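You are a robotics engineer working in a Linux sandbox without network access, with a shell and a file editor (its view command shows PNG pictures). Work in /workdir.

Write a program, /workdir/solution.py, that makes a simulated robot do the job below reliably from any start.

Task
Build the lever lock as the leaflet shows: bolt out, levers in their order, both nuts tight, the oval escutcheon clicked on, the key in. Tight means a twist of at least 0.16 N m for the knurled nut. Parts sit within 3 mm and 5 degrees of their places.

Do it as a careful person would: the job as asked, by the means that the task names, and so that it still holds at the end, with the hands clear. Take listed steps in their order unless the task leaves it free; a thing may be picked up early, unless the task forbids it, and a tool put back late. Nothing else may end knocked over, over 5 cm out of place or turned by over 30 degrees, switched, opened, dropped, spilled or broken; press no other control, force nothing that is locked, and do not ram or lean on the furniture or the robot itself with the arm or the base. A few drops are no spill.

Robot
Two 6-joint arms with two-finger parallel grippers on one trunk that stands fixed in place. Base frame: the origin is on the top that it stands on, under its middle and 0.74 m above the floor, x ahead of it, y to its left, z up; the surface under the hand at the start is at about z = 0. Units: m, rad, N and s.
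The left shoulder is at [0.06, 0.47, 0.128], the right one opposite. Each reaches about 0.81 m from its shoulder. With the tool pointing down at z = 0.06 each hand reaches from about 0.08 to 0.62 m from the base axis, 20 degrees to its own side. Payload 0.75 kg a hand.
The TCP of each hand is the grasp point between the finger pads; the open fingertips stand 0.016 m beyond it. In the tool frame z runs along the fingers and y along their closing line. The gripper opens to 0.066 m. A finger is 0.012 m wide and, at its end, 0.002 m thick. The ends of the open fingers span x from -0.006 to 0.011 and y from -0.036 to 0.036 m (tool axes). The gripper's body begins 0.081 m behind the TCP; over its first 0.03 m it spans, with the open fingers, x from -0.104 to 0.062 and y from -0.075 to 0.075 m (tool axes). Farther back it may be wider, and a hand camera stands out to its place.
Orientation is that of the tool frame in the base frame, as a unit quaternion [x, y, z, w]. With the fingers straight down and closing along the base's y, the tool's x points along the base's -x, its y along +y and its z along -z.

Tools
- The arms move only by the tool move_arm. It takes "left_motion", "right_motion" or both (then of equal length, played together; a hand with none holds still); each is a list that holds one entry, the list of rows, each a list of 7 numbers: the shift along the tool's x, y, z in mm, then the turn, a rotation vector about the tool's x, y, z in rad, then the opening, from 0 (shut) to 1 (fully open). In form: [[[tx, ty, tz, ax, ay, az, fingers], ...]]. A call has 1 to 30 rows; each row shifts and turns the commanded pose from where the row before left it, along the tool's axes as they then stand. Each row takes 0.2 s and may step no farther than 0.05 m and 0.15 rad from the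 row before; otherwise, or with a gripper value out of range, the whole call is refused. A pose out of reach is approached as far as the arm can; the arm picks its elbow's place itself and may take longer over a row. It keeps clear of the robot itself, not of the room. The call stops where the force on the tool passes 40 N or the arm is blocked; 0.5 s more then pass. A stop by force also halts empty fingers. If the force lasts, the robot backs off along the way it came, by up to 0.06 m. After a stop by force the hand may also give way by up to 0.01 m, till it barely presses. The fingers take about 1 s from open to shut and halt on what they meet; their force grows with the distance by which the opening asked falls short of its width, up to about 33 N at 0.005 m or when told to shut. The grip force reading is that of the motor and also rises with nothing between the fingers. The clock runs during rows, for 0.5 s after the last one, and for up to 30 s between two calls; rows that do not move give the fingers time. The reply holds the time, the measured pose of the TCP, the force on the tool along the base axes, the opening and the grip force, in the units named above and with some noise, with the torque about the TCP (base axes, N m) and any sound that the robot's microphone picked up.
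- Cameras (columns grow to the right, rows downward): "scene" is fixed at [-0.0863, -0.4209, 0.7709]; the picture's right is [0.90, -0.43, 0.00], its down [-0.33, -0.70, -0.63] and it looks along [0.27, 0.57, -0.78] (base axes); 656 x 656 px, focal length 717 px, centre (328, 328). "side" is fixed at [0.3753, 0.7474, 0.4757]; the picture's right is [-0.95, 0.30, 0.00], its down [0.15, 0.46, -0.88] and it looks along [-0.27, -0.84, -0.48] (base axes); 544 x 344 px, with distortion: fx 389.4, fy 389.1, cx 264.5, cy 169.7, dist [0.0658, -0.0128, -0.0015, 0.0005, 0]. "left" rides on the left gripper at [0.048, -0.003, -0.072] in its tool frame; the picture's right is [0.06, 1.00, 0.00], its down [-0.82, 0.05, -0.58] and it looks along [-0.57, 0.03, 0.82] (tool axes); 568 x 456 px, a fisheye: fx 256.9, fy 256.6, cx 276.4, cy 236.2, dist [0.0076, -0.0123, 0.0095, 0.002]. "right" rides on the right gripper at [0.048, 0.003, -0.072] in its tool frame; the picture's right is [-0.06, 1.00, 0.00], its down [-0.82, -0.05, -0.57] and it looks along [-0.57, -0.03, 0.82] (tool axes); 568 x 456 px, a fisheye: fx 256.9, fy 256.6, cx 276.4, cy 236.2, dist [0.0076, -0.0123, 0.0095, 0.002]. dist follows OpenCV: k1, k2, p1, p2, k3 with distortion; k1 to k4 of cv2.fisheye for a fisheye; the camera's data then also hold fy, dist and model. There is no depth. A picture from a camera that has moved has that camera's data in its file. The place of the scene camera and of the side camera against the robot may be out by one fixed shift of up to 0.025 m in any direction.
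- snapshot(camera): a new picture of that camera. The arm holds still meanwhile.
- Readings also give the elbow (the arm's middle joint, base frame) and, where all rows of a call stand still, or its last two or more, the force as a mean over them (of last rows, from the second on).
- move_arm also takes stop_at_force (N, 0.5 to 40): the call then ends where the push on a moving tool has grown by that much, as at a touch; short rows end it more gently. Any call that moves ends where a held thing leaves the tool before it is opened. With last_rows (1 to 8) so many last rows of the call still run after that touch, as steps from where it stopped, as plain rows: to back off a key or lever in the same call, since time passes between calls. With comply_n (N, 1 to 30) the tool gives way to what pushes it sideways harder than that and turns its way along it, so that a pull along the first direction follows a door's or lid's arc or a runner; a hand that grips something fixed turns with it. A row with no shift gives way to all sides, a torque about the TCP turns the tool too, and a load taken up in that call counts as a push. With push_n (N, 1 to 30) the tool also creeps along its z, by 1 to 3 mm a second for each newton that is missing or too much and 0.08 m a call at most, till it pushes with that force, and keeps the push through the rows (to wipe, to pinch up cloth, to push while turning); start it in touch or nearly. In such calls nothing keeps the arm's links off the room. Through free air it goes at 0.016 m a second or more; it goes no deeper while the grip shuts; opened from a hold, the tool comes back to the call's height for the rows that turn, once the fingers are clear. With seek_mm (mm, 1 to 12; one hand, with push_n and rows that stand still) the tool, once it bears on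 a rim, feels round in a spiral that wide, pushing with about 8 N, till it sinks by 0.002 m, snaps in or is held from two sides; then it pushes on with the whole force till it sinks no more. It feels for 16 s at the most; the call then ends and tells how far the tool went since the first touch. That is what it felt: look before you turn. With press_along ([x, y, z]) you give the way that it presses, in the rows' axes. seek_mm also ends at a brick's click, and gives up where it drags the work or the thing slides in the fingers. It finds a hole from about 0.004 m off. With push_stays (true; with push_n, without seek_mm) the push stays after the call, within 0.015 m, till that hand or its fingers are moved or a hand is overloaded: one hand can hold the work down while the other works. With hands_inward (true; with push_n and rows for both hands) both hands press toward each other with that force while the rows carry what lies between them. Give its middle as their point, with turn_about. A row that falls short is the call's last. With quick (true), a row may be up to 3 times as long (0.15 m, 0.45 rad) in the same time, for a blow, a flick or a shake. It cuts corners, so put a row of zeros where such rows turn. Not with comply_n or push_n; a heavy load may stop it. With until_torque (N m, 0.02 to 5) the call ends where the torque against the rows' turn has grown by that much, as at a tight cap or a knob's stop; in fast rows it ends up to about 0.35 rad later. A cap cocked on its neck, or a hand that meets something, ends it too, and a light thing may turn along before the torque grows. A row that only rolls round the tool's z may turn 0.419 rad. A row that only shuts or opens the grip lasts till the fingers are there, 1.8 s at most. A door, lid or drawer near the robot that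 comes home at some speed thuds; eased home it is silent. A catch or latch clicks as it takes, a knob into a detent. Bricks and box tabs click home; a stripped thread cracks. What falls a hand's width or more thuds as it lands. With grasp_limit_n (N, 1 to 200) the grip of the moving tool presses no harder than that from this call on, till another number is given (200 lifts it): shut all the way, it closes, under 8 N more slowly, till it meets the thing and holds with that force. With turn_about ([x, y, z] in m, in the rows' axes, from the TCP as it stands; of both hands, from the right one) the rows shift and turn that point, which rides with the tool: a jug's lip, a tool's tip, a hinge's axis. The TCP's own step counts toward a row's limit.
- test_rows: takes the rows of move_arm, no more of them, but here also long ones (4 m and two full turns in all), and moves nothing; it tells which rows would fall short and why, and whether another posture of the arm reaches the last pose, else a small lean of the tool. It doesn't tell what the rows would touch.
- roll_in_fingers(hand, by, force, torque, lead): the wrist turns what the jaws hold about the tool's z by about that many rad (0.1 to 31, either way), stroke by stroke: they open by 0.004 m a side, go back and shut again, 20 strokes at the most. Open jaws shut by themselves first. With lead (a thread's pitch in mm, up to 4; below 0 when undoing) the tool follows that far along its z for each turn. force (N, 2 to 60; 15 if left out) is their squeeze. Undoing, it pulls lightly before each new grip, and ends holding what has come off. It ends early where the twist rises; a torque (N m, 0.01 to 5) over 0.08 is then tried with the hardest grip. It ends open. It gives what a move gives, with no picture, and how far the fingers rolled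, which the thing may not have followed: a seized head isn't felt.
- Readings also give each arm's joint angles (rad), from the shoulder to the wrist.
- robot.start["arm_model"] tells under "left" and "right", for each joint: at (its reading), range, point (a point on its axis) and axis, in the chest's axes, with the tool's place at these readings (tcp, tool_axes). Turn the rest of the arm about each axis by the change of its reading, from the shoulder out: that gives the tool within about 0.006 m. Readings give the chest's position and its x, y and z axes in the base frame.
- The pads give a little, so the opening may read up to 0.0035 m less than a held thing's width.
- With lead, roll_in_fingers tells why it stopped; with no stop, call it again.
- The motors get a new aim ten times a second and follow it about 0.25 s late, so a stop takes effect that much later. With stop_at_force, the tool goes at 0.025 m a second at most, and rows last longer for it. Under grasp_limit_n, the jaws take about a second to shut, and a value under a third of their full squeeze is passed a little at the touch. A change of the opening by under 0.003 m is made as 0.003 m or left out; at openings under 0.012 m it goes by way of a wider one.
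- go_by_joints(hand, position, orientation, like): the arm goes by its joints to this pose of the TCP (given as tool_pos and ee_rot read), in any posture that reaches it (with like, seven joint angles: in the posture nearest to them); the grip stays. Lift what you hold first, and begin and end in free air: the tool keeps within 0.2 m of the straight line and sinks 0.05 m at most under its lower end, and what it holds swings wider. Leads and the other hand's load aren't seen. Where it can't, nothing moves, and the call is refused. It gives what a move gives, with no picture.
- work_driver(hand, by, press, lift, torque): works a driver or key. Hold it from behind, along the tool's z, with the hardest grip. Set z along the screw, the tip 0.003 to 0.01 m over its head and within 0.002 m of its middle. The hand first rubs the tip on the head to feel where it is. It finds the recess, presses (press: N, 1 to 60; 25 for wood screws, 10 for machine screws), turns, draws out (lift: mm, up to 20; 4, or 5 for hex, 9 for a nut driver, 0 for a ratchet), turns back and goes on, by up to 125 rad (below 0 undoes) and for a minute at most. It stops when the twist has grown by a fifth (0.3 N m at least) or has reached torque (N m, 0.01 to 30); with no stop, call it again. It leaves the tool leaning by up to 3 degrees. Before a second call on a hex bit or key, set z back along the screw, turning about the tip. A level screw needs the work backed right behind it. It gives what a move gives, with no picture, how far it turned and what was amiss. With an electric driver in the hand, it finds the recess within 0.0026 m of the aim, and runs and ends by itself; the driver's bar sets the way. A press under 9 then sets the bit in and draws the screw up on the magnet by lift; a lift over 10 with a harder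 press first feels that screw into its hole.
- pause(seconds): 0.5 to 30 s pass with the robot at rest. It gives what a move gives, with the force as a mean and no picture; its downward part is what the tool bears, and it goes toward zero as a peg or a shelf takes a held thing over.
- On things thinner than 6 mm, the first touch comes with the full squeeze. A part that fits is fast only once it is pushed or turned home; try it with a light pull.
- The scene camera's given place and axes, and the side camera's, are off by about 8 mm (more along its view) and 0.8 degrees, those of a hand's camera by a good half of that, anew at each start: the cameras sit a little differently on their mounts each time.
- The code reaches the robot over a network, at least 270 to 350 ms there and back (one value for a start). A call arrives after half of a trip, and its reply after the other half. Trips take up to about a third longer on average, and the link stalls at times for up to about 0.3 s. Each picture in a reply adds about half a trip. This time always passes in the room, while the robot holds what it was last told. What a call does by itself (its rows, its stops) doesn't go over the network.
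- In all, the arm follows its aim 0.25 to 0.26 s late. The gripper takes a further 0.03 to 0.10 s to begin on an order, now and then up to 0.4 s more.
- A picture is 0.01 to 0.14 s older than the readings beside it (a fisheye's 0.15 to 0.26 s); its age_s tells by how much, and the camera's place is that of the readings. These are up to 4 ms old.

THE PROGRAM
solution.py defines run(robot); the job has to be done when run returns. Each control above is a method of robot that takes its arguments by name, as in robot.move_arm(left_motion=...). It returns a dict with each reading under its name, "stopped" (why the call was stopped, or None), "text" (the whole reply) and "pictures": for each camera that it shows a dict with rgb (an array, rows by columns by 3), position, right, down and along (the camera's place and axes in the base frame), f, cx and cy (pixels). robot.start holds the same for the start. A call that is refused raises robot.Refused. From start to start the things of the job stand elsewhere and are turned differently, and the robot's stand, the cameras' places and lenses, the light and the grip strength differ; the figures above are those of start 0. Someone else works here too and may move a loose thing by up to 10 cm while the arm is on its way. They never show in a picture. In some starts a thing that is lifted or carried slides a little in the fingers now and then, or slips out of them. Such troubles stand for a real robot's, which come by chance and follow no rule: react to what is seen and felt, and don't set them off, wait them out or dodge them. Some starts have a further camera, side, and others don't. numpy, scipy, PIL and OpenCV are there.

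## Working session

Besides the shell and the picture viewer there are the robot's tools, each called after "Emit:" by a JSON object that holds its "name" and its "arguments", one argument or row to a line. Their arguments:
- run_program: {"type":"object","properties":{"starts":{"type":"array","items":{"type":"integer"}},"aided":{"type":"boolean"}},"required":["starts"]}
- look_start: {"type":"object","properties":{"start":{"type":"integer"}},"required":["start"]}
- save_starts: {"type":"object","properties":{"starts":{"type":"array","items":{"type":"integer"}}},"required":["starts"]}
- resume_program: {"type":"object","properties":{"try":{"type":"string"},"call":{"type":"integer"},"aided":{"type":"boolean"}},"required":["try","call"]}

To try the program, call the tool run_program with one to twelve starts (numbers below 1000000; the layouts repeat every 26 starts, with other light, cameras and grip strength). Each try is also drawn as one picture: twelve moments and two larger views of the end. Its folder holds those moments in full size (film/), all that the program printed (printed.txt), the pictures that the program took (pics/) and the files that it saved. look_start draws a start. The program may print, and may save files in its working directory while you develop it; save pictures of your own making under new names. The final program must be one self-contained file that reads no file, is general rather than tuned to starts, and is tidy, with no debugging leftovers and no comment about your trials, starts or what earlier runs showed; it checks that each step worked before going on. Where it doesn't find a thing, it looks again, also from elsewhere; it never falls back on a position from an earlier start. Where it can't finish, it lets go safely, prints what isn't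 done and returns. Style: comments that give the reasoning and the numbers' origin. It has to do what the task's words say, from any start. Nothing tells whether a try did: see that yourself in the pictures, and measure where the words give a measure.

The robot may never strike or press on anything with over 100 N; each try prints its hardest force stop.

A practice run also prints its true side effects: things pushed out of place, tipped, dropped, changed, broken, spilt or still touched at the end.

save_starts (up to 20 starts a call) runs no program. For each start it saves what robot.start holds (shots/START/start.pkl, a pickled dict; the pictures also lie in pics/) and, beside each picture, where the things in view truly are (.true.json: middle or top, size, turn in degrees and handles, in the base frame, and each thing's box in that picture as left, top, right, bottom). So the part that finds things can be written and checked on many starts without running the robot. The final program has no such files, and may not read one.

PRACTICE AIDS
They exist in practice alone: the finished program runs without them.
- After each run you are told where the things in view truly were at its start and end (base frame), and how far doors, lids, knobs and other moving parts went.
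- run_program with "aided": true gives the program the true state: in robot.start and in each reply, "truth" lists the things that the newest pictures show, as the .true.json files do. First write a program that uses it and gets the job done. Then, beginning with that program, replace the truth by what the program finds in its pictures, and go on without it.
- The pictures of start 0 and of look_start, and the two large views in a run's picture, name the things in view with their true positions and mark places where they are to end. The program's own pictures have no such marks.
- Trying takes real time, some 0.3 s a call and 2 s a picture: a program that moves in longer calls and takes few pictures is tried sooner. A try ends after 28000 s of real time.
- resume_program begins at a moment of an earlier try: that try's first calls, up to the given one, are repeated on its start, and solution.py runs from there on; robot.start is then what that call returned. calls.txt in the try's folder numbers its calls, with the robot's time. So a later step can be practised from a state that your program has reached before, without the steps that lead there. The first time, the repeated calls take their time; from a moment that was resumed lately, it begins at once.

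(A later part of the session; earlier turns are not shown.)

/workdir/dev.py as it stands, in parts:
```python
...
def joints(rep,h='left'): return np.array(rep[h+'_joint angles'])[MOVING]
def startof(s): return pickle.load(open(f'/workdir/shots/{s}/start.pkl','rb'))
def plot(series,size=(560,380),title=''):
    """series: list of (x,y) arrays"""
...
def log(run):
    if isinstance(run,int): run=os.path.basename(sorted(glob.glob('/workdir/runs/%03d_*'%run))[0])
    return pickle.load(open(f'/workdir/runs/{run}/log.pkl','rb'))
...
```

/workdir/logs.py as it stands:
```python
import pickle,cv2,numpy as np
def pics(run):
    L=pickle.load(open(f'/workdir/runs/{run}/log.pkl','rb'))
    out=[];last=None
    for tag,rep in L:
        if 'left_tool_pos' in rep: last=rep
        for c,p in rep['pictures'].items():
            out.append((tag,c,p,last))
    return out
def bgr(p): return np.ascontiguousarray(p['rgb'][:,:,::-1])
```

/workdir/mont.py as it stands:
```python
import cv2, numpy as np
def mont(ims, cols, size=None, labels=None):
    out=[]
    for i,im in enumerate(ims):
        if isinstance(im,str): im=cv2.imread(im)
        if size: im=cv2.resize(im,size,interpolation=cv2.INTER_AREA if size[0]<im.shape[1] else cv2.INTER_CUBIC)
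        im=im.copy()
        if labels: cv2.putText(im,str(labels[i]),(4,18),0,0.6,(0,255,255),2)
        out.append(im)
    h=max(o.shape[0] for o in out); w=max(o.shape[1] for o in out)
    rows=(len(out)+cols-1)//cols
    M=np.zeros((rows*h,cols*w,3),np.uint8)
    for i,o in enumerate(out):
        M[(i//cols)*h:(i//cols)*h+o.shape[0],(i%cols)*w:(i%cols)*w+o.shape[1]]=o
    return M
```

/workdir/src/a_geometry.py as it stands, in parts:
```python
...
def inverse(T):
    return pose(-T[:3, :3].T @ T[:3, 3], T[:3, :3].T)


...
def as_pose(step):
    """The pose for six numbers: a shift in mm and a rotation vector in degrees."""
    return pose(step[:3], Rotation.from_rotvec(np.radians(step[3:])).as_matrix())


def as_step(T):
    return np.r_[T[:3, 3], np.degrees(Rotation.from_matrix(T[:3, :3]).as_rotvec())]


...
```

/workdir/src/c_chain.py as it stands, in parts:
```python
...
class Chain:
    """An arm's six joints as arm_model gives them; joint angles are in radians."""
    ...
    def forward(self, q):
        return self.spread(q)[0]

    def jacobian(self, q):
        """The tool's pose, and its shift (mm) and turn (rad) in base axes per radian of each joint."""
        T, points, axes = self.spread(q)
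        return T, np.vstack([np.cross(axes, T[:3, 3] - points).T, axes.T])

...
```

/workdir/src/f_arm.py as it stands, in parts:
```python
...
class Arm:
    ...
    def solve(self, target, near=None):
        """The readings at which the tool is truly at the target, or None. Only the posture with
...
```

```bash
cd /workdir && cat > t.py <<'EOF'
from dev import *
L=log(12); S=startof(9)
np.set_printoptions(precision=1, suppress=True, linewidth=200)
ch=Chain(S,'left'); q=joints(S); C=ch.forward(q); qc=q.copy()
for i,e in enumerate(L[:219]):
    if 'left_motion' in e['args']:
        for r in e['args']['left_motion'][0]:
            C=C@as_pose(np.r_[r[:3],np.degrees(r[3:6])]); qc=ch.solve(C,qc)
        q=joints(e['rep']); T,J=ch.jacobian(q); q=q+np.linalg.pinv(J[:3])@(1000*np.array(e['rep']['left_tool_pos'])-T[:3,3])
        print(i+1,'cmd-q',(qc-q)*1000, as_step(inverse(ch.forward(q))@C), len(e['args']['left_motion'][0]))
EOF
python3 t.py | head -120
```

```text
2 cmd-q [ -0.4 -12.7   3.1  11.6  -2.7  -4.1] [ 2.4 -0.1 -4.1  0.9  0.2  0.2] 18
4 cmd-q [-2.9  7.7  2.4  7.2  3.7 -6.6] [ 0.6 -1.5  3.6  0.9 -0.1  0. ] 30
5 cmd-q [ 0.2 -7.8  4.4  5.7 -1.9 -2.5] [-1.1 -0.8 -1.9 -0.3 -0.3  0. ] 10
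7 cmd-q [ 2.1 -5.6  6.4  3.3 -2.3 -3.3] [-1.3 -1.5 -0.5 -0.1 -0.2  0.2] 6
8 cmd-q [ 0.8 -6.   0.3  6.7 -0.1 -3.7] [-1.7  0.2 -2.3 -0.3 -0.4  0.1] 5
9 cmd-q [ 3.3 -4.8  1.   6.7 -2.3 -1.7] [-2.6  0.2 -1.5 -0.3 -0.4  0.1] 5
10 cmd-q [ 1.5 -4.4 -0.3  6.4  1.2 -4.8] [-1.9  0.  -1.8 -0.2 -0.3  0.2] 5
11 cmd-q [ 1.4 -5.7  5.8  5.4 -6.1 -4.4] [-1.4 -0.5 -0.7 -0.3 -0.3  0.2] 7
12 cmd-q [ 5.  -5.5  7.3  4.3 -4.3  2.5] [-2.6 -1.6 -0.2 -0.1 -0.2  0. ] 5
13 cmd-q [ 4.4 -4.3 -0.9  3.9 -4.8 -0.2] [-2.7  1.3 -1.8 -0.5 -0.2  0.2] 5
14 cmd-q [ 2.8 -7.8  1.6  4.8 -2.5 -0.7] [-2.1  0.4 -2.6 -0.5 -0.3  0.1] 5
15 cmd-q [ 2.5 -8.1  1.2  5.8 -3.2 -0.9] [-2.3  0.7 -2.9 -0.6 -0.3  0.1] 5
16 cmd-q [ 2.  -7.9  1.7  7.6 -4.3 -0.9] [-2.3  0.7 -2.7 -0.6 -0.4 -0. ] 3
17 cmd-q [  1.5 -12.1   0.8   4.4  -4.5  -2.8] [-1.8  1.2 -4.6 -0.9 -0.3  0.2] 8
19 cmd-q [  2.7 -10.2   4.1  11.2  -7.9  -6.3] [-2.4  2.3 -3.1 -1.  -0.1  0.2] 21
21 cmd-q [  2.1 -10.7   5.1  13.4  -9.3  -4.7] [-2.4  2.3 -3.1 -1.1 -0.2  0. ] 5
22 cmd-q [ 1.6 -9.8  6.5 11.1 -8.9 -6.1] [-2.2  1.5 -2.4 -0.9 -0.2  0.1] 5
23 cmd-q [  2.3 -10.    2.6  10.4  -4.   -2.5] [-2.2  1.9 -3.5 -0.8 -0.2 -0. ] 5
24 cmd-q [ 2.5 -9.5  2.1  9.7 -1.6 -0.8] [-2.3  1.6 -3.4 -0.7 -0.2 -0.1] 5
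25 cmd-q [ 2.3 -9.4  1.8  8.8 -7.   0.8] [-1.6  2.5 -3.4 -0.9 -0.  -0.1] 5
27 cmd-q [  4.7 -13.3   2.5   9.7  -6.6  -0.3] [-2.6  3.  -4.8 -1.1  0.   0. ] 5
28 cmd-q [  2.6 -10.6   1.   13.1  -1.3  -3.3] [-2.6  2.3 -4.2 -0.9 -0.3 -0. ] 5
29 cmd-q [  2.  -10.1   2.1  15.7  -2.9  -0.3] [-2.9  2.3 -3.6 -0.9 -0.4 -0.3] 5
30 cmd-q [ 1.8 -9.5  3.4 18.1 -5.3 -2.3] [-3.2  2.4 -3.  -1.  -0.5 -0.3] 5
31 cmd-q [ 1.4 -8.9  1.8 11.3 -1.2 -1.6] [-2.2  1.5 -3.2 -0.7 -0.3 -0.1] 5
33 cmd-q [-1.3 -7.1 -0.4 17.9 -6.2 -5.7] [-1.5  3.  -3.1 -1.1 -0.4 -0.2] 5
34 cmd-q [  1.1 -12.4   5.9  13.7  -8.1  -1.3] [-2.4  1.9 -3.6 -1.1 -0.2 -0.2] 5
35 cmd-q [  1.4 -13.7   2.3  12.   -3.5   0.2] [-2.1  2.2 -5.1 -1.  -0.1 -0.2] 5
36 cmd-q [  2.  -12.1   1.8  11.4  -7.4  -1.2] [-1.8  3.  -4.5 -1.2 -0.  -0.1] 5
37 cmd-q [  2.9 -11.5   1.6  10.5  -6.9  -1. ] [-2.   3.  -4.3 -1.1  0.  -0. ] 5
39 cmd-q [ 3.  -7.  -3.3 11.8 -3.9  0.4] [-1.9  3.8 -3.8 -1.  -0.1 -0.1] 7
41 cmd-q [ 2.6 -8.2 -4.  10.3 -3.8  1.5] [-1.2  3.9 -4.5 -1.  -0.  -0.2] 11
43 cmd-q [ 2.6 -7.9 -3.8 10.3 -1.7  1.5] [-1.4  3.4 -4.3 -0.9 -0.1 -0.2] 3
44 cmd-q [ 2.2 -8.7 -3.8  7.8  0.3 -1.2] [-1.3  2.6 -4.6 -0.8 -0.   0. ] 10
46 cmd-q [  1.    7.3  -2.8  18.2  -0.6 -10.4] [-3.   1.7  0.6 -0.  -0.9  0.1] 17
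48 cmd-q [ 4.6  5.5 -5.9 16.7 -6.6 -6.8] [-2.4  4.1 -0.4 -0.6 -0.6  0.1] 6
49 cmd-q [ 6.8 -3.9 -3.  17.2 -0.4 -6.1] [-3.4  2.7 -1.4 -0.6 -0.6  0.2] 5
50 cmd-q [ 8.6  4.1 -3.9 16.  -0.3 -3.1] [-3.6  2.4 -0.1 -0.2 -0.7  0.1] 5
51 cmd-q [ 4.3  2.1 -4.1 20.1 -4.2 -6.1] [-3.1  3.4 -0.6 -0.6 -0.7 -0.1] 5
52 cmd-q [ 2.3  1.9 -2.1 15.4 -5.7 -6.5] [-2.   2.6 -0.1 -0.5 -0.5 -0.1] 7
53 cmd-q [ 7.2  1.1 -3.2 13.1 -1.1 -1.5] [-2.8  2.3 -0.5 -0.3 -0.5  0. ] 5
54 cmd-q [ 9.2  9.3 -3.5 15.7 -3.  -0.7] [-3.5  2.3  1.  -0.  -0.7 -0. ] 5
55 cmd-q [10.   3.2 -3.  13.2 -0.6 -2.3] [-3.4  2.1  0.  -0.2 -0.5  0.2] 5
56 cmd-q [12.1 10.4 -4.1 13.6 -1.3 -2.6] [-3.8  2.1  1.1  0.1 -0.6  0.3] 5
57 cmd-q [11.8 10.4 -4.1 15.4 -1.4 -2.6] [-4.   2.2  1.1  0.1 -0.7  0.2] 3
58 cmd-q [ 1.3  6.7 -6.5 13.2  0.5 -5.1] [-1.8  2.5 -0.4 -0.2 -0.6 -0.1] 8
60 cmd-q [ -1.1  11.7 -18.5  13.6  -3.    6.6] [-6.9 -0.5 -1.5  0.5 -0.7 -0.8] 30
61 cmd-q [  3.8  -4.2  -5.1  16.5  -2.4 -11. ] [ 3.2 -4.  -2.9  0.9  0.5  0.4] 28
63 cmd-q [  2.4 -11.6  -3.   13.2  -3.9  -6.2] [ 2.1 -3.8 -5.   1.2  0.2  0.2] 5
64 cmd-q [ 3.7 -8.8 -4.6 14.5  0.2 -5.9] [ 2.9 -3.6 -4.4  1.   0.4  0.2] 5
65 cmd-q [ 2.6 -8.5 -3.9 15.5 -2.7 -7. ] [ 2.5 -3.8 -4.1  1.1  0.4  0.1] 5
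67 cmd-q [ 2.4 -4.9 -3.1 15.6 -6.  -7.1] [ 2.3 -3.9 -2.6  1.   0.4  0.1] 7
69 cmd-q [ 3.3 -2.1 -4.8 13.9 -3.6 -7.3] [ 2.3 -3.9 -1.9  0.8  0.4  0.2] 7
71 cmd-q [  1.5  -1.6  -7.8  16.7  -1.5 -10.1] [ 1.8 -4.5 -2.5  0.9  0.5  0.2] 8
73 cmd-q [  1.4  -1.9  -6.2  13.6  -3.6 -10.1] [ 1.4 -4.1 -2.2  0.9  0.3  0.2] 3
74 cmd-q [  3.5 -10.2  -1.8  14.6  -1.   -5.9] [ 3.2 -2.9 -4.2  1.   0.4  0.2] 10
76 cmd-q [  2.3 -11.1   7.    9.9 -10.1   0.4] [ 2.3  2.5 -3.5 -0.   1.   0. ] 30
78 cmd-q [ -0.2  -9.8   9.8  13.3 -12.8  -1.8] [ 1.8  1.9 -2.2 -0.2  1.  -0.2] 6
79 cmd-q [  3.4 -10.3  -2.3   8.2   0.9  -1.8] [ 3.1  2.5 -5.7 -0.   0.8  0.2] 5
80 cmd-q [  3.9 -10.2  -2.9  10.7  -1.9  -1.8] [ 4.1  2.7 -5.8 -0.   1.   0.2] 5
81 cmd-q [ 0.7 -9.9  0.9 12.2 -2.5 -1.8] [ 2.5  2.  -4.7 -0.2  0.9 -0. ] 5
82 cmd-q [ -0.6 -10.1   0.2  13.6  -4.8  -1.8] [ 2.9  1.3 -5.1 -0.2  1.1 -0.1] 5
83 cmd-q [ 0.5 -9.9 -0.6 10.5 -4.6 -1.9] [ 3.1  1.1 -5.2 -0.   1.  -0. ] 7
84 cmd-q [  1.  -10.1   4.7  11.2  -4.8  -1.9] [ 1.9  2.2 -3.7 -0.2  0.8 -0. ] 5
85 cmd-q [  1.2 -10.   -0.7   9.4 -11.7   0.1] [ 4.4  0.5 -5.2  0.3  1.4 -0.1] 5
86 cmd-q [ 1.4 -9.9  1.4  8.5 -2.8  1.3] [ 2.3  1.7 -4.6 -0.   0.8 -0.1] 5
87 cmd-q [  1.6  -9.7   0.9  11.1 -11.2   3.3] [ 4.1  1.2 -4.6  0.1  1.3 -0.3] 5
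88 cmd-q [  1.7  -9.6   1.   11.2 -10.    1.3] [ 3.9  1.4 -4.5  0.1  1.2 -0.2] 3
89 cmd-q [  2.4 -24.2  -0.2  10.1  -3.8  -0.9] [  4.3   2.2 -12.2   0.4   1.7   0.1] 8
91 cmd-q [ 8.1 -8.1 -1.4  9.4 -3.5  5.3] [ 3.9  2.9 -3.   0.   0.9 -0.1] 14
93 cmd-q [ 6.5 -2.9 -2.2  7.5 -2.4  8. ] [ 3.2  2.1 -1.5 -0.1  0.6 -0.3] 5
94 cmd-q [ 2.4 -3.  -3.9 10.8 -7.6 -4.4] [ 4.1  0.5 -2.   0.   1.   0.1] 5
95 cmd-q [ 4.8 -3.3 -3.8  9.5 -7.1 -3.4] [ 4.3  1.1 -2.1  0.1  0.9  0.2] 5
96 cmd-q [ 4.2 -7.2 -3.8  8.5 -3.5 -0.2] [ 3.7  1.1 -3.4  0.1  0.9  0. ] 5
97 cmd-q [ 5.2 -7.  -3.2  9.3 -2.6 -6. ] [ 3.7  1.8 -3.2  0.   0.9  0.4] 5
99 cmd-q [ 5.6 -4.5 -4.9  8.  -2.4 -1.2] [ 3.9  1.4 -2.7  0.1  0.8  0.2] 5
100 cmd-q [ 7.2 -3.2 -5.1  7.7 -3.6  0.5] [ 4.4  1.7 -2.3  0.1  0.8  0.2] 5
101 cmd-q [ 7.8 -4.4 -3.   8.9 -5.5  2.2] [ 4.4  2.2 -2.2  0.1  0.8  0.1] 5
102 cmd-q [ 5.1 -4.9 -1.9  8.6 -6.7  0.9] [ 3.8  1.4 -2.1  0.1  0.9  0. ] 5
103 cmd-q [ 4.  -5.2 -0.7  8.7 -7.9  1. ] [ 3.4  1.2 -1.9  0.1  0.9 -0.1] 5
105 cmd-q [ 5.7 -5.5 -2.   8.1 -5.4  0.9] [ 3.6  1.6 -2.3  0.1  0.8  0.1] 5
106 cmd-q [ 6.3 -5.6  0.2 12.9 -1.5  0.9] [ 3.   3.4 -1.8 -0.3  0.7 -0. ] 5
107 cmd-q [ 4.8 -4.2 -4.8 11.2 -2.9  0.9] [ 4.1  1.6 -2.6 -0.1  0.9 -0.1] 5
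108 cmd-q [ 3.9 -5.  -4.3 11.  -8.8 -1.1] [ 4.8  0.7 -2.8  0.2  1.2  0. ] 5
109 cmd-q [ 3.  -5.5 -2.3 10.1 -4.5 -0. ] [ 3.3  1.2 -2.5  0.   0.9 -0.1] 5
111 cmd-q [ 4.8 -3.6 -1.8  8.7 -2.6  3.4] [ 2.9  1.8 -1.6 -0.1  0.6 -0.2] 7
113 cmd-q [-0.7 -4.7 -0.9 10.1 -7.  -7.6] [ 2.6  0.  -1.9  0.   0.9  0.1] 7
115 cmd-q [ 5.3  0.  -8.2  9.2 -1.8  1.3] [ 4.7  0.9 -2.  -0.   0.7 -0. ] 7
117 cmd-q [ 4.7 -0.8 -7.9  8.1  0.2 -2.1] [ 4.2  0.8 -2.1 -0.   0.6  0.2] 7
119 cmd-q [ 6.4  2.9 -5.1  6.2 -1.6  2. ] [ 3.4  1.5 -0.2 -0.1  0.3  0. ] 7
121 cmd-q [ 6.1  2.9 -5.   9.1 -3.6 -3. ] [ 3.9  1.6 -0.2 -0.2  0.5  0.2] 3
122 cmd-q [ 3.2 -2.7 -4.6  8.  -8.5 -4.5] [ 4.3  0.2 -2.1  0.2  1.   0.2] 10
124 cmd-q [ 5.3 -1.2  2.2  3.8 -2.1  4.6] [ 1.6  1.6  0.3 -0.1  0.2 -0.1] 10
126 cmd-q [ 4.9  0.4  0.8  4.  -3.9  1.2] [1.9 0.9 0.4 0.  0.2 0.1] 6
127 cmd-q [ 5.4 -0.3  1.4  5.7 -7.7  0.4] [2.6 0.6 0.3 0.2 0.4 0.1] 7
128 cmd-q [ 5.9  0.4 -1.1  4.3 -1.4  0.4] [ 2.4  1.  -0.  -0.   0.2  0.2] 5
129 cmd-q [ 4.7  0.1 -1.   5.7  0.8  0.4] [ 2.   1.2 -0.1 -0.1  0.2  0. ] 3
130 cmd-q [ 5.   3.1 -6.2  0.4 -3.2  6.8] [ 2.9 -1.2 -0.5  0.3  0.2 -0.1] 8
132 cmd-q [ 4.1 -2.6 -4.7  8.1  0.   3.4] [ 3.1  1.8 -2.1 -0.1  0.6 -0.2] 14
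134 cmd-q [ 7.6 -0.2 -1.  10.5  1.3  6. ] [ 2.4  4.1 -0.2 -0.5  0.2 -0.2] 5
135 cmd-q [ 5.6 -0.5 -8.9  9.7  0.4  5.5] [ 4.6  2.  -2.4 -0.2  0.7 -0.2] 5
136 cmd-q [ 5.6  0.  -3.8 10.   2.2  5.3] [ 2.7  3.  -0.9 -0.4  0.3 -0.2] 5
137 cmd-q [ 6.2 -2.2 -5.7 13.2 -2.3 -1.7] [ 4.6  2.9 -2.2 -0.3  0.8  0.1] 5
138 cmd-q [ 2.  -2.8 -3.5 10.7 -0.4  0.9] [ 2.7  1.6 -2.  -0.3  0.6 -0.2] 5
140 cmd-q [ 2.6 -5.8 -3.9 12.6 -0.8  0.3] [ 3.4  2.  -3.2 -0.2  0.8 -0.2] 5
141 cmd-q [ 4.1 -7.4 -3.7 12.5  5.   1.9] [ 2.7  3.1 -3.7 -0.4  0.6 -0.2] 5
142 cmd-q [ 5.4 -6.2 -5.2 11.5  0.6  1.7] [ 3.9  2.7 -3.6 -0.2  0.8 -0.1] 5
143 cmd-q [ 3.8 -4.7 -6.5 12.   4.1  0.7] [ 3.4  2.4 -3.4 -0.3  0.7 -0.1] 5
144 cmd-q [ 3.2 -5.1 -5.5 10.7 -1.2 -0.3] [ 3.8  1.6 -3.3 -0.1  0.9 -0. ] 5
146 cmd-q [ 2.9 -5.6 -4.5 11.7  0.1 -5. ] [ 3.3  2.  -3.3 -0.2  0.8  0.2] 5
147 cmd-q [ 5.7 -5.1 -6.  13.5 -3.1 -2. ] [ 5.   2.6 -3.4 -0.2  1.   0.1] 5
148 cmd-q [ 3.1 -5.3 -3.4 13.  -3.9 -4.1] [ 3.8  2.  -2.8 -0.2  1.   0.1] 5
149 cmd-q [ 1.6 -4.7 -5.3 13.4  1.  -2.1] [ 3.3  1.7 -3.2 -0.3  0.8 -0.1] 5
150 cmd-q [ 2.4 -4.1 -6.1 11.8 -1.4 -2.1] [ 3.9  1.4 -3.1 -0.2  0.9 -0. ] 5
152 cmd-q [ 3.4 -5.2 -2.7 13.8 -5.1 -1. ] [ 4.   2.1 -2.6 -0.2  1.  -0.1] 7
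154 cmd-q [ 4.2 -0.3 -5.9 12.3 -1.2  2. ] [ 4.   2.1 -1.6 -0.3  0.7 -0.2] 7
156 cmd-q [ 3.7 -4.9 -3.6 12.5 -3.5 -5.3] [ 3.9  2.  -2.7 -0.2  0.9  0.2] 7
158 cmd-q [ 3.5 -3.3 -3.1 13.9 -5.  -2.5] [ 4.   2.  -2.  -0.2  0.9 -0.1] 7
160 cmd-q [ 4.  -3.3 -3.2 12.1 -2.1 -2.5] [ 3.4  2.2 -2.  -0.3  0.7  0. ] 3
161 cmd-q [ 2.1 -5.4 -5.5 10.1 -2.7 -5. ] [ 3.7  1.1 -3.5 -0.1  0.9  0.2] 10
```

```bash
cd /workdir && cat > t.py <<'EOF'
from dev import *
L=log(12); S=startof(9)
np.set_printoptions(precision=1, suppress=True, linewidth=200)
ch=Chain(S,'left'); q=joints(S); C=ch.forward(q); qc=q.copy()
D=[]
for i,e in enumerate(L[:219]):
    if 'left_motion' in e['args']:
        cs=[qc]
        for r in e['args']['left_motion'][0]:
            C=C@as_pose(np.r_[r[:3],np.degrees(r[3:6])]); qc=ch.solve(C,qc); cs.append(qc)
        q0=q
        q=joints(e['rep']); T,J=ch.jacobian(q); q=q+np.linalg.pinv(J[:3])@(1000*np.array(e['rep']['left_tool_pos'])-T[:3,3])
        if 'goal' in e: D.append((i,q0,q,cs[-2],cs[-1],cs[-2]-cs[-1],e['goal']))
ims=[]
for j in range(6):
    i=np.array([d[0] for d in D]); y=np.array([(d[3][j]-d[2][j])*1000 for d in D]); s=np.array([d[5][j] for d in D]); mv=np.array([abs(d[2][j]-d[1][j])*1000 for d in D])
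    ser=[]
    for m in ((s>1e-3)&(mv>5),(s<-1e-3)&(mv>5),(s>1e-3)&(mv<=5)&(mv>0.7),(s<-1e-3)&(mv<=5)&(mv>0.7)):
        ser.append((i[m],y[m]))
    ims.append(plot(ser,(800,330),f'joint {j+1}: ahead-q; blue + big, red - big, green + small, magenta - small'))
cv2.imwrite('v/a.png',np.vstack([np.hstack(ims[k:k+2]) for k in (0,2,4)]))
EOF
python3 t.py
```

```text
(no output)
```

View /workdir/v/a.png

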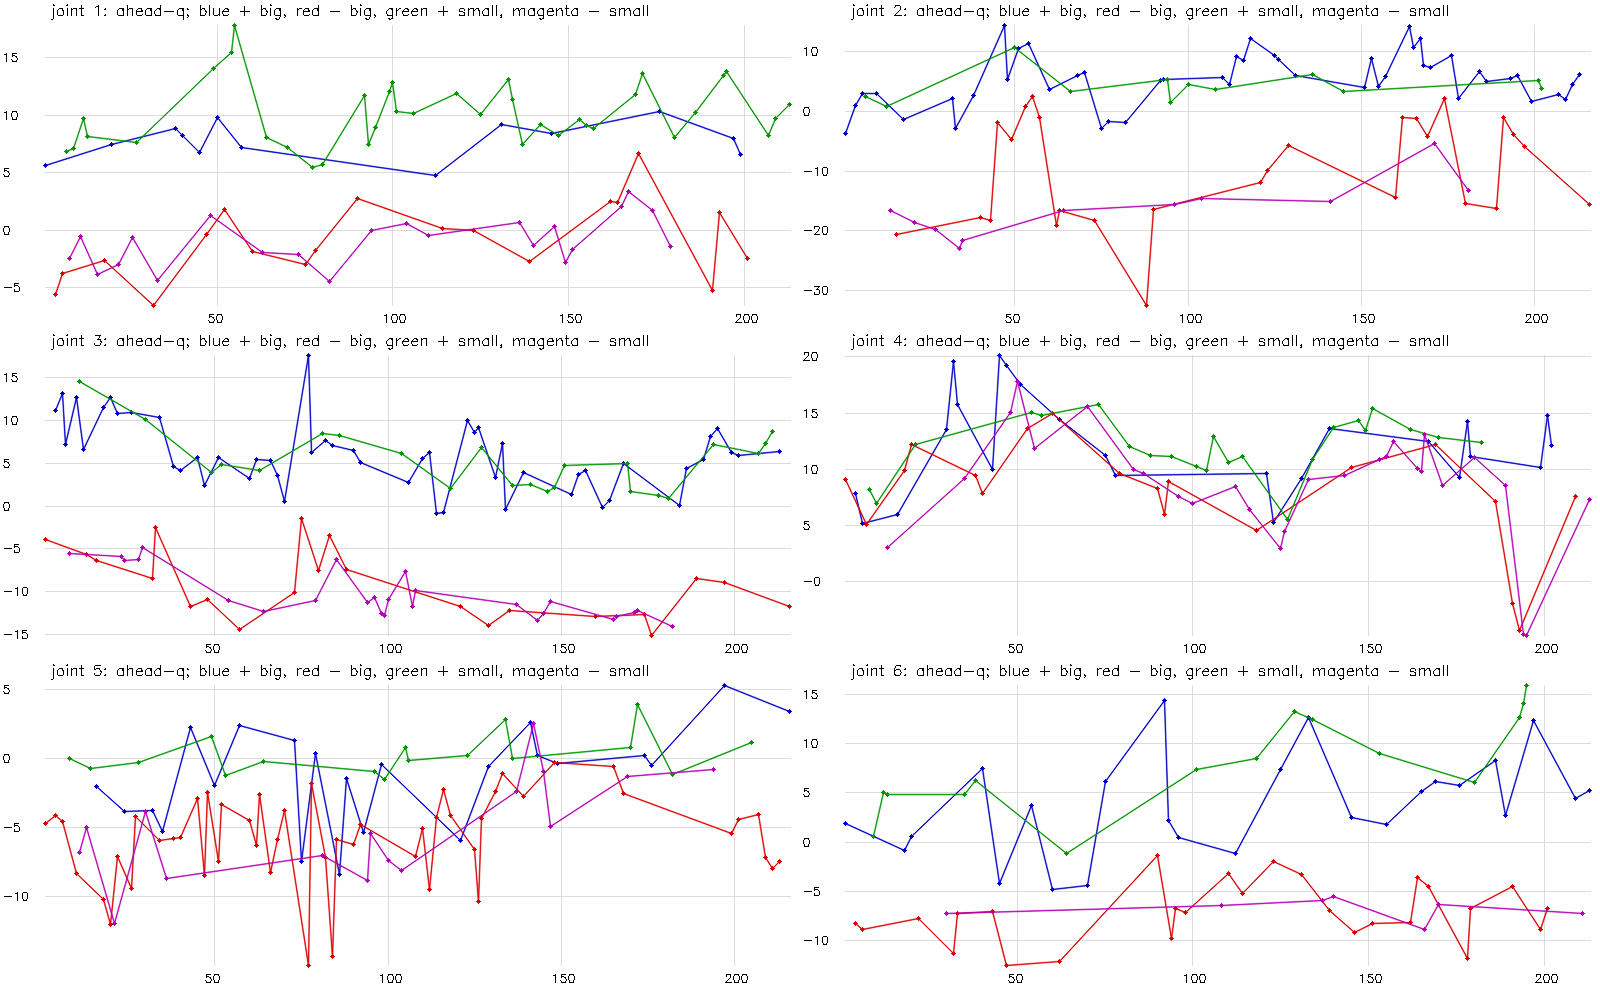

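```bash
cd /workdir && for d in runs/*; do echo $d $(stat -c '%y' $d/solution.py | cut -c12-19) $(stat -c '%y' $d/printed.txt | cut -c12-19) $(tail -1 $d/calls.txt) $(grep -c snapshot $d/calls.txt); done; cat runs/012_start9/printed.txt | tail; ls -la --time-style=full-iso runs/009_start0/pics | sed -n '4p;$p'; ls -la --time-style=full-iso runs/009_start13/pics | sed -n '4p;$p'; ls -la --time-style=full-iso runs/012_start9/pics | sed -n '4p;$p'; ps aux | head -20
```

```text
runs/003_start4
runs/004_start0 06:24:38 06:25:22 25 24.9 s snapshot 12
runs/005_start2 06:27:36 06:29:34 101 134.5 s snapshot 35
runs/006_start13 06:38:03 06:38:04 131 150.7 s snapshot 31
runs/007_start0 06:54:32 06:56:24 115 105.8 s move_arm 37
runs/008_start0 06:57:15 06:59:17 115 105.7 s move_arm 37
runs/009_start0 07:02:18 07:02:18 174 251.9 s move_arm 0
runs/009_start13 07:02:17 07:02:18 174 257.2 s move_arm 0
runs/010_start0 07:07:38 07:07:38 154 211.9 s move_arm 0
runs/011_start9 07:37:34 07:38:57 21 68.5 s move_arm 8
runs/012_start9 07:45:24 07:55:13 218 423.9 s snapshot 57
calls 218 secs 587
-rw-r--r-- 1 agent agent    272 1970-01-01 00:00:00.000000000 +0000 000_left.json
-rw-r--r-- 1 agent agent 262265 1970-01-01 00:00:00.000000000 +0000 000_side.png
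-rw-r--r-- 1 agent agent    271 1970-01-01 00:00:00.000000000 +0000 000_left.json
-rw-r--r-- 1 agent agent 274006 1970-01-01 00:00:00.000000000 +0000 000_side.png
-rw-r--r-- 1 agent agent    272 1970-01-01 00:00:00.000000000 +0000 000_left.json
-rw-r--r-- 1 agent agent 400235 1970-01-01 00:00:00.000000000 +0000 258_left.png
USER       PID %CPU %MEM    VSZ   RSS TTY      STAT START   TIME COMMAND
root         1  0.3  0.3  65572 13264 ?        S<Ll 06:12   0:28 /process_api --firecracker-init --addr 0.0.0.0:2024 --max-ws-buffer-size 32768 --block-local-connections --log-vsock-port 5002 --control-vsock-port 5001 --listen-vsock-port 2024 --tcp-readiness-only --auth-required
root         2  0.0  0.0      0     0 ?        S    06:12   0:00 [kthreadd]
root         3  0.0  0.0      0     0 ?        S    06:12   0:00 [pool_workqueue_release]
root         4  0.0  0.0      0     0 ?        I<   06:12   0:00 [kworker/R-rcu_gp]
root         5  0.0  0.0      0     0 ?        I<   06:12   0:00 [kworker/R-sync_wq]
root         6  0.0  0.0      0     0 ?        I<   06:12   0:00 [kworker/R-kvfree_rcu_reclaim]
root         7  0.0  0.0      0     0 ?        I<   06:12   0:00 [kworker/R-slub_flushwq]
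root         8  0.0  0.0      0     0 ?        I<   06:12   0:00 [kworker/R-netns]
root        10  0.0  0.0      0     0 ?        I<   06:12   0:00 [kworker/0:0H-kblockd]
root        13  0.0  0.0      0     0 ?        I<   06:12   0:00 [kworker/R-mm_percpu_wq]
root        14  0.0  0.0      0     0 ?        S    06:12   0:00 [ksoftirqd/0]
root        15  0.0  0.0      0     0 ?        I    06:12   0:00 [rcu_preempt]
root        16  0.0  0.0      0     0 ?        S    06:12   0:00 [rcu_exp_par_gp_kthread_worker/0]
root        17  0.0  0.0      0     0 ?        S    06:12   0:00 [rcu_exp_gp_kthread_worker]
root        18  0.0  0.0      0     0 ?        S    06:12   0:00 [migration/0]
root        19  0.0  0.0      0     0 ?        I<   06:12   0:00 [kworker/R-vmap_drain]
root        20  0.0  0.0      0     0 ?        I<   06:12   0:00 [kworker/R-vmap_drain_helpers]
root        21  0.0  0.0      0     0 ?        S    06:12   0:00 [cpuhp/0]
root        22  0.0  0.0      0     0 ?        S    06:12   0:00 [cpuhp/1]stat: cannot statx 'runs/003_start4/solution.py': No such file or directory
stat: cannot statx 'runs/003_start4/printed.txt': No such file or directory
tail: cannot open 'runs/003_start4/calls.txt' for reading: No such file or directory
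grep: runs/003_start4/calls.txt: No such file or directory
```

```bash
cd /workdir && cat logs.py; tail -40 runs/009_start0/solution.py; echo ------; tail -45 runs/010_start0/solution.py; ls runs/010_start0
```

```text
import pickle,cv2,numpy as np
def pics(run):
    L=pickle.load(open(f'/workdir/runs/{run}/log.pkl','rb'))
    out=[];last=None
    for tag,rep in L:
        if 'left_tool_pos' in rep: last=rep
        for c,p in rep['pictures'].items():
            out.append((tag,c,p,last))
    return out
def bgr(p): return np.ascontiguousarray(p['rgb'][:,:,::-1])
        rows=[]
        for T in Ts:
            d=as_step(inverse(s.aim)@T); rows.append([*map(float,d[:3]),*map(float,np.radians(d[3:])),s.open]); s.aim=T; s.q=s.c.solve(T,s.q)
        for i in range(0,len(rows),30): rep=s.rec(s.r.move_arm(**{s.h+'_motion':[rows[i:i+30]]},**k),tag)
        return rep
    def line(s,T,tag=''):
        mm,deg=gap(s.aim,T); n=int(max(1,np.ceil(mm/30),np.ceil(deg/8))); A=s.aim; rv=as_step(inverse(A)@T)[3:]
        return s.path([pose(A[:3,3]+(T[:3,3]-A[:3,3])*(i+1)/n,(A@as_pose(np.r_[0,0,0,rv*(i+1)/n]))[:3,:3]) for i in range(n)],tag)
    def joints(s,qs,tag=''): return s.path([s.c.forward(q) for q in qs],tag)
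    def absolute(s,T,tag=''):
        s.q=s.c.solve(T,s.q); s.aim=T
        return s.rec(s.r.go_by_joints(hand=s.h,position=[float(v) for v in T[:3,3]/1000],orientation=[float(v) for v in Rotation.from_matrix(T[:3,:3]).as_quat()]),tag)
    def snap(s,tag=''): return s.rec(s.r.snapshot(camera=s.h),tag)

def run(robot):
    a=J(robot,'left'); b=J(robot,'right')
    try: work(robot,a,b)
    finally: pickle.dump(a.log,open('log.pkl','wb'))
def work(robot,a,b):
    b.line(shift(220,-280,200)@DOWN)
    C=[1000*np.array(t['centre']) for t in robot.start['truth'] if t['name']=='lever lock case'][0]
    a.line(shift(C[0]+22,C[1]+20,150)@DOWN,'first')
    a.line(shift(C[0]+22,C[1]+20,150)@turn(Z,90)@DOWN,'first')
    T=shift(C[0]+22,C[1]+20,115)@turn(Z,90)@DOWN
    a.line(T,'first')
    for i in range(12): a.rec(robot.pause(seconds=1),'pause')
    for i in range(20): a.path([T],'still1')
    for i in range(12): a.path([T]*5,'still5')
    for i in range(12): a.rec(robot.pause(seconds=1),'pause')
    for i in range(20): a.path([shift(z=-1)@a.aim],'down1')
    for i in range(10): a.path([shift(z=2)@a.aim],'up2')
    for i in range(15): a.joints([a.q+(0,0,0,0,.002,0)],'j4+2')
    for i in range(15): a.joints([a.q-(0,0,0,0,.002,0)],'j4-2')
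    for i in range(12): a.joints([a.q+(.002,0,0,0,0,0)],'j0+2')
    for i in range(12): a.joints([a.q-(.002,0,0,0,0,0)],'j0-2')
    q0=a.q.copy(); amp=np.array([.015,-.016,.016,.012,.012,-.015])
    for k in range(10):
        sg=(-1)**k
        a.joints([q0+sg*1.5*amp],'away'); a.joints([q0],'back')
        a.joints([q0+amp*(1-j/12)*(-1)**j*sg for j in range(13)] if k<5 else [q0+amp*(1-j//2/12)*(-1)**(j//2) for j in range(25)],'dither')
------
    def tool(s): return pose(1000*np.array(s.last[s.h+'_tool_pos']),Rotation.from_quat(s.last[s.h+'_ee_rot']).as_matrix())
    def rec(s,rep,tag):
        if 'left_tool_pos' in rep: s.last=rep
        rep['cmd']=s.q.copy(); s.log.append((tag,rep))
        if rep['stopped']: print(tag,rep['stopped'])
        return rep
    def path(s,Ts,tag='',**k):
        rows=[]
        for T in Ts:
            d=as_step(inverse(s.aim)@T); rows.append([*map(float,d[:3]),*map(float,np.radians(d[3:])),s.open]); s.aim=T; s.q=s.c.solve(T,s.q)
        for i in range(0,len(rows),30): rep=s.rec(s.r.move_arm(**{s.h+'_motion':[rows[i:i+30]]},**k),tag)
        return rep
    def line(s,T,tag=''):
        mm,deg=gap(s.aim,T); n=int(max(1,np.ceil(mm/30),np.ceil(deg/8))); A=s.aim; rv=as_step(inverse(A)@T)[3:]
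        return s.path([pose(A[:3,3]+(T[:3,3]-A[:3,3])*(i+1)/n,(A@as_pose(np.r_[0,0,0,rv*(i+1)/n]))[:3,:3]) for i in range(n)],tag)
    def joints(s,qs,tag=''): return s.path([s.c.forward(q) for q in qs],tag)
    def absolute(s,T,tag=''):
        s.q=s.c.solve(T,s.q); s.aim=T
        return s.rec(s.r.go_by_joints(hand=s.h,position=[float(v) for v in T[:3,3]/1000],orientation=[float(v) for v in Rotation.from_matrix(T[:3,:3]).as_quat()]),tag)
    def snap(s,tag=''): return s.rec(s.r.snapshot(camera=s.h),tag)

def run(robot):
    a=J(robot,'left'); b=J(robot,'right')
    try: work(robot,a,b)
    finally: pickle.dump(a.log,open('log.pkl','wb'))
def work(robot,a,b):
    b.line(shift(220,-280,200)@DOWN)
    C=(211,80)
    a.line(shift(C[0]+22,C[1]+20,150)@DOWN,'first')
    a.line(shift(C[0]+22,C[1]+20,150)@turn(Z,90)@DOWN,'first')
    T=shift(C[0]+22,C[1]+20,115)@turn(Z,90)@DOWN
    a.line(T,'first')
    S=shift(12,10,10); R=turn((1,1,1),2)
    def exact(T,tag,n=1,still=0,**k):
        d=a.aim[:3,:3].T@(T[:3,3]-a.aim[:3,3])/n
        rows=[[*map(float,d),0,0,0,1.0]]*n+[[0,0,0,0,0,0,1.0]]*still
        a.aim=pose(T[:3,3],a.aim[:3,:3]); a.q=a.c.solve(a.aim,a.q)
        a.rec(robot.move_arm(left_motion=[rows],**k),tag)
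    for i in range(10): exact(S@T,'xa'); exact(T,'shift1')
    for i in range(10): exact(S@T,'xb'); exact(T,'shift8',8)
    for i in range(10): exact(S@T,'xc'); exact(T,'shift1still',1,5)
    for i in range(10): a.path([S@T@R],'xd'); a.path([T],'turn1')
    for i in range(10): a.path([S@T@R],'xe'); a.path([T]*6,'turn1still')
    for i in range(10): a.path([S@T@R],'xf'); a.path([S@T],'xg'); exact(T,'turnshift',4)
    for i in range(10): exact(S@T,'xh'); exact(T,'stopforce',1,0,stop_at_force=20)
calls.txt
film
film.png
log.pkl
pics
printed.txt
solution.py
```

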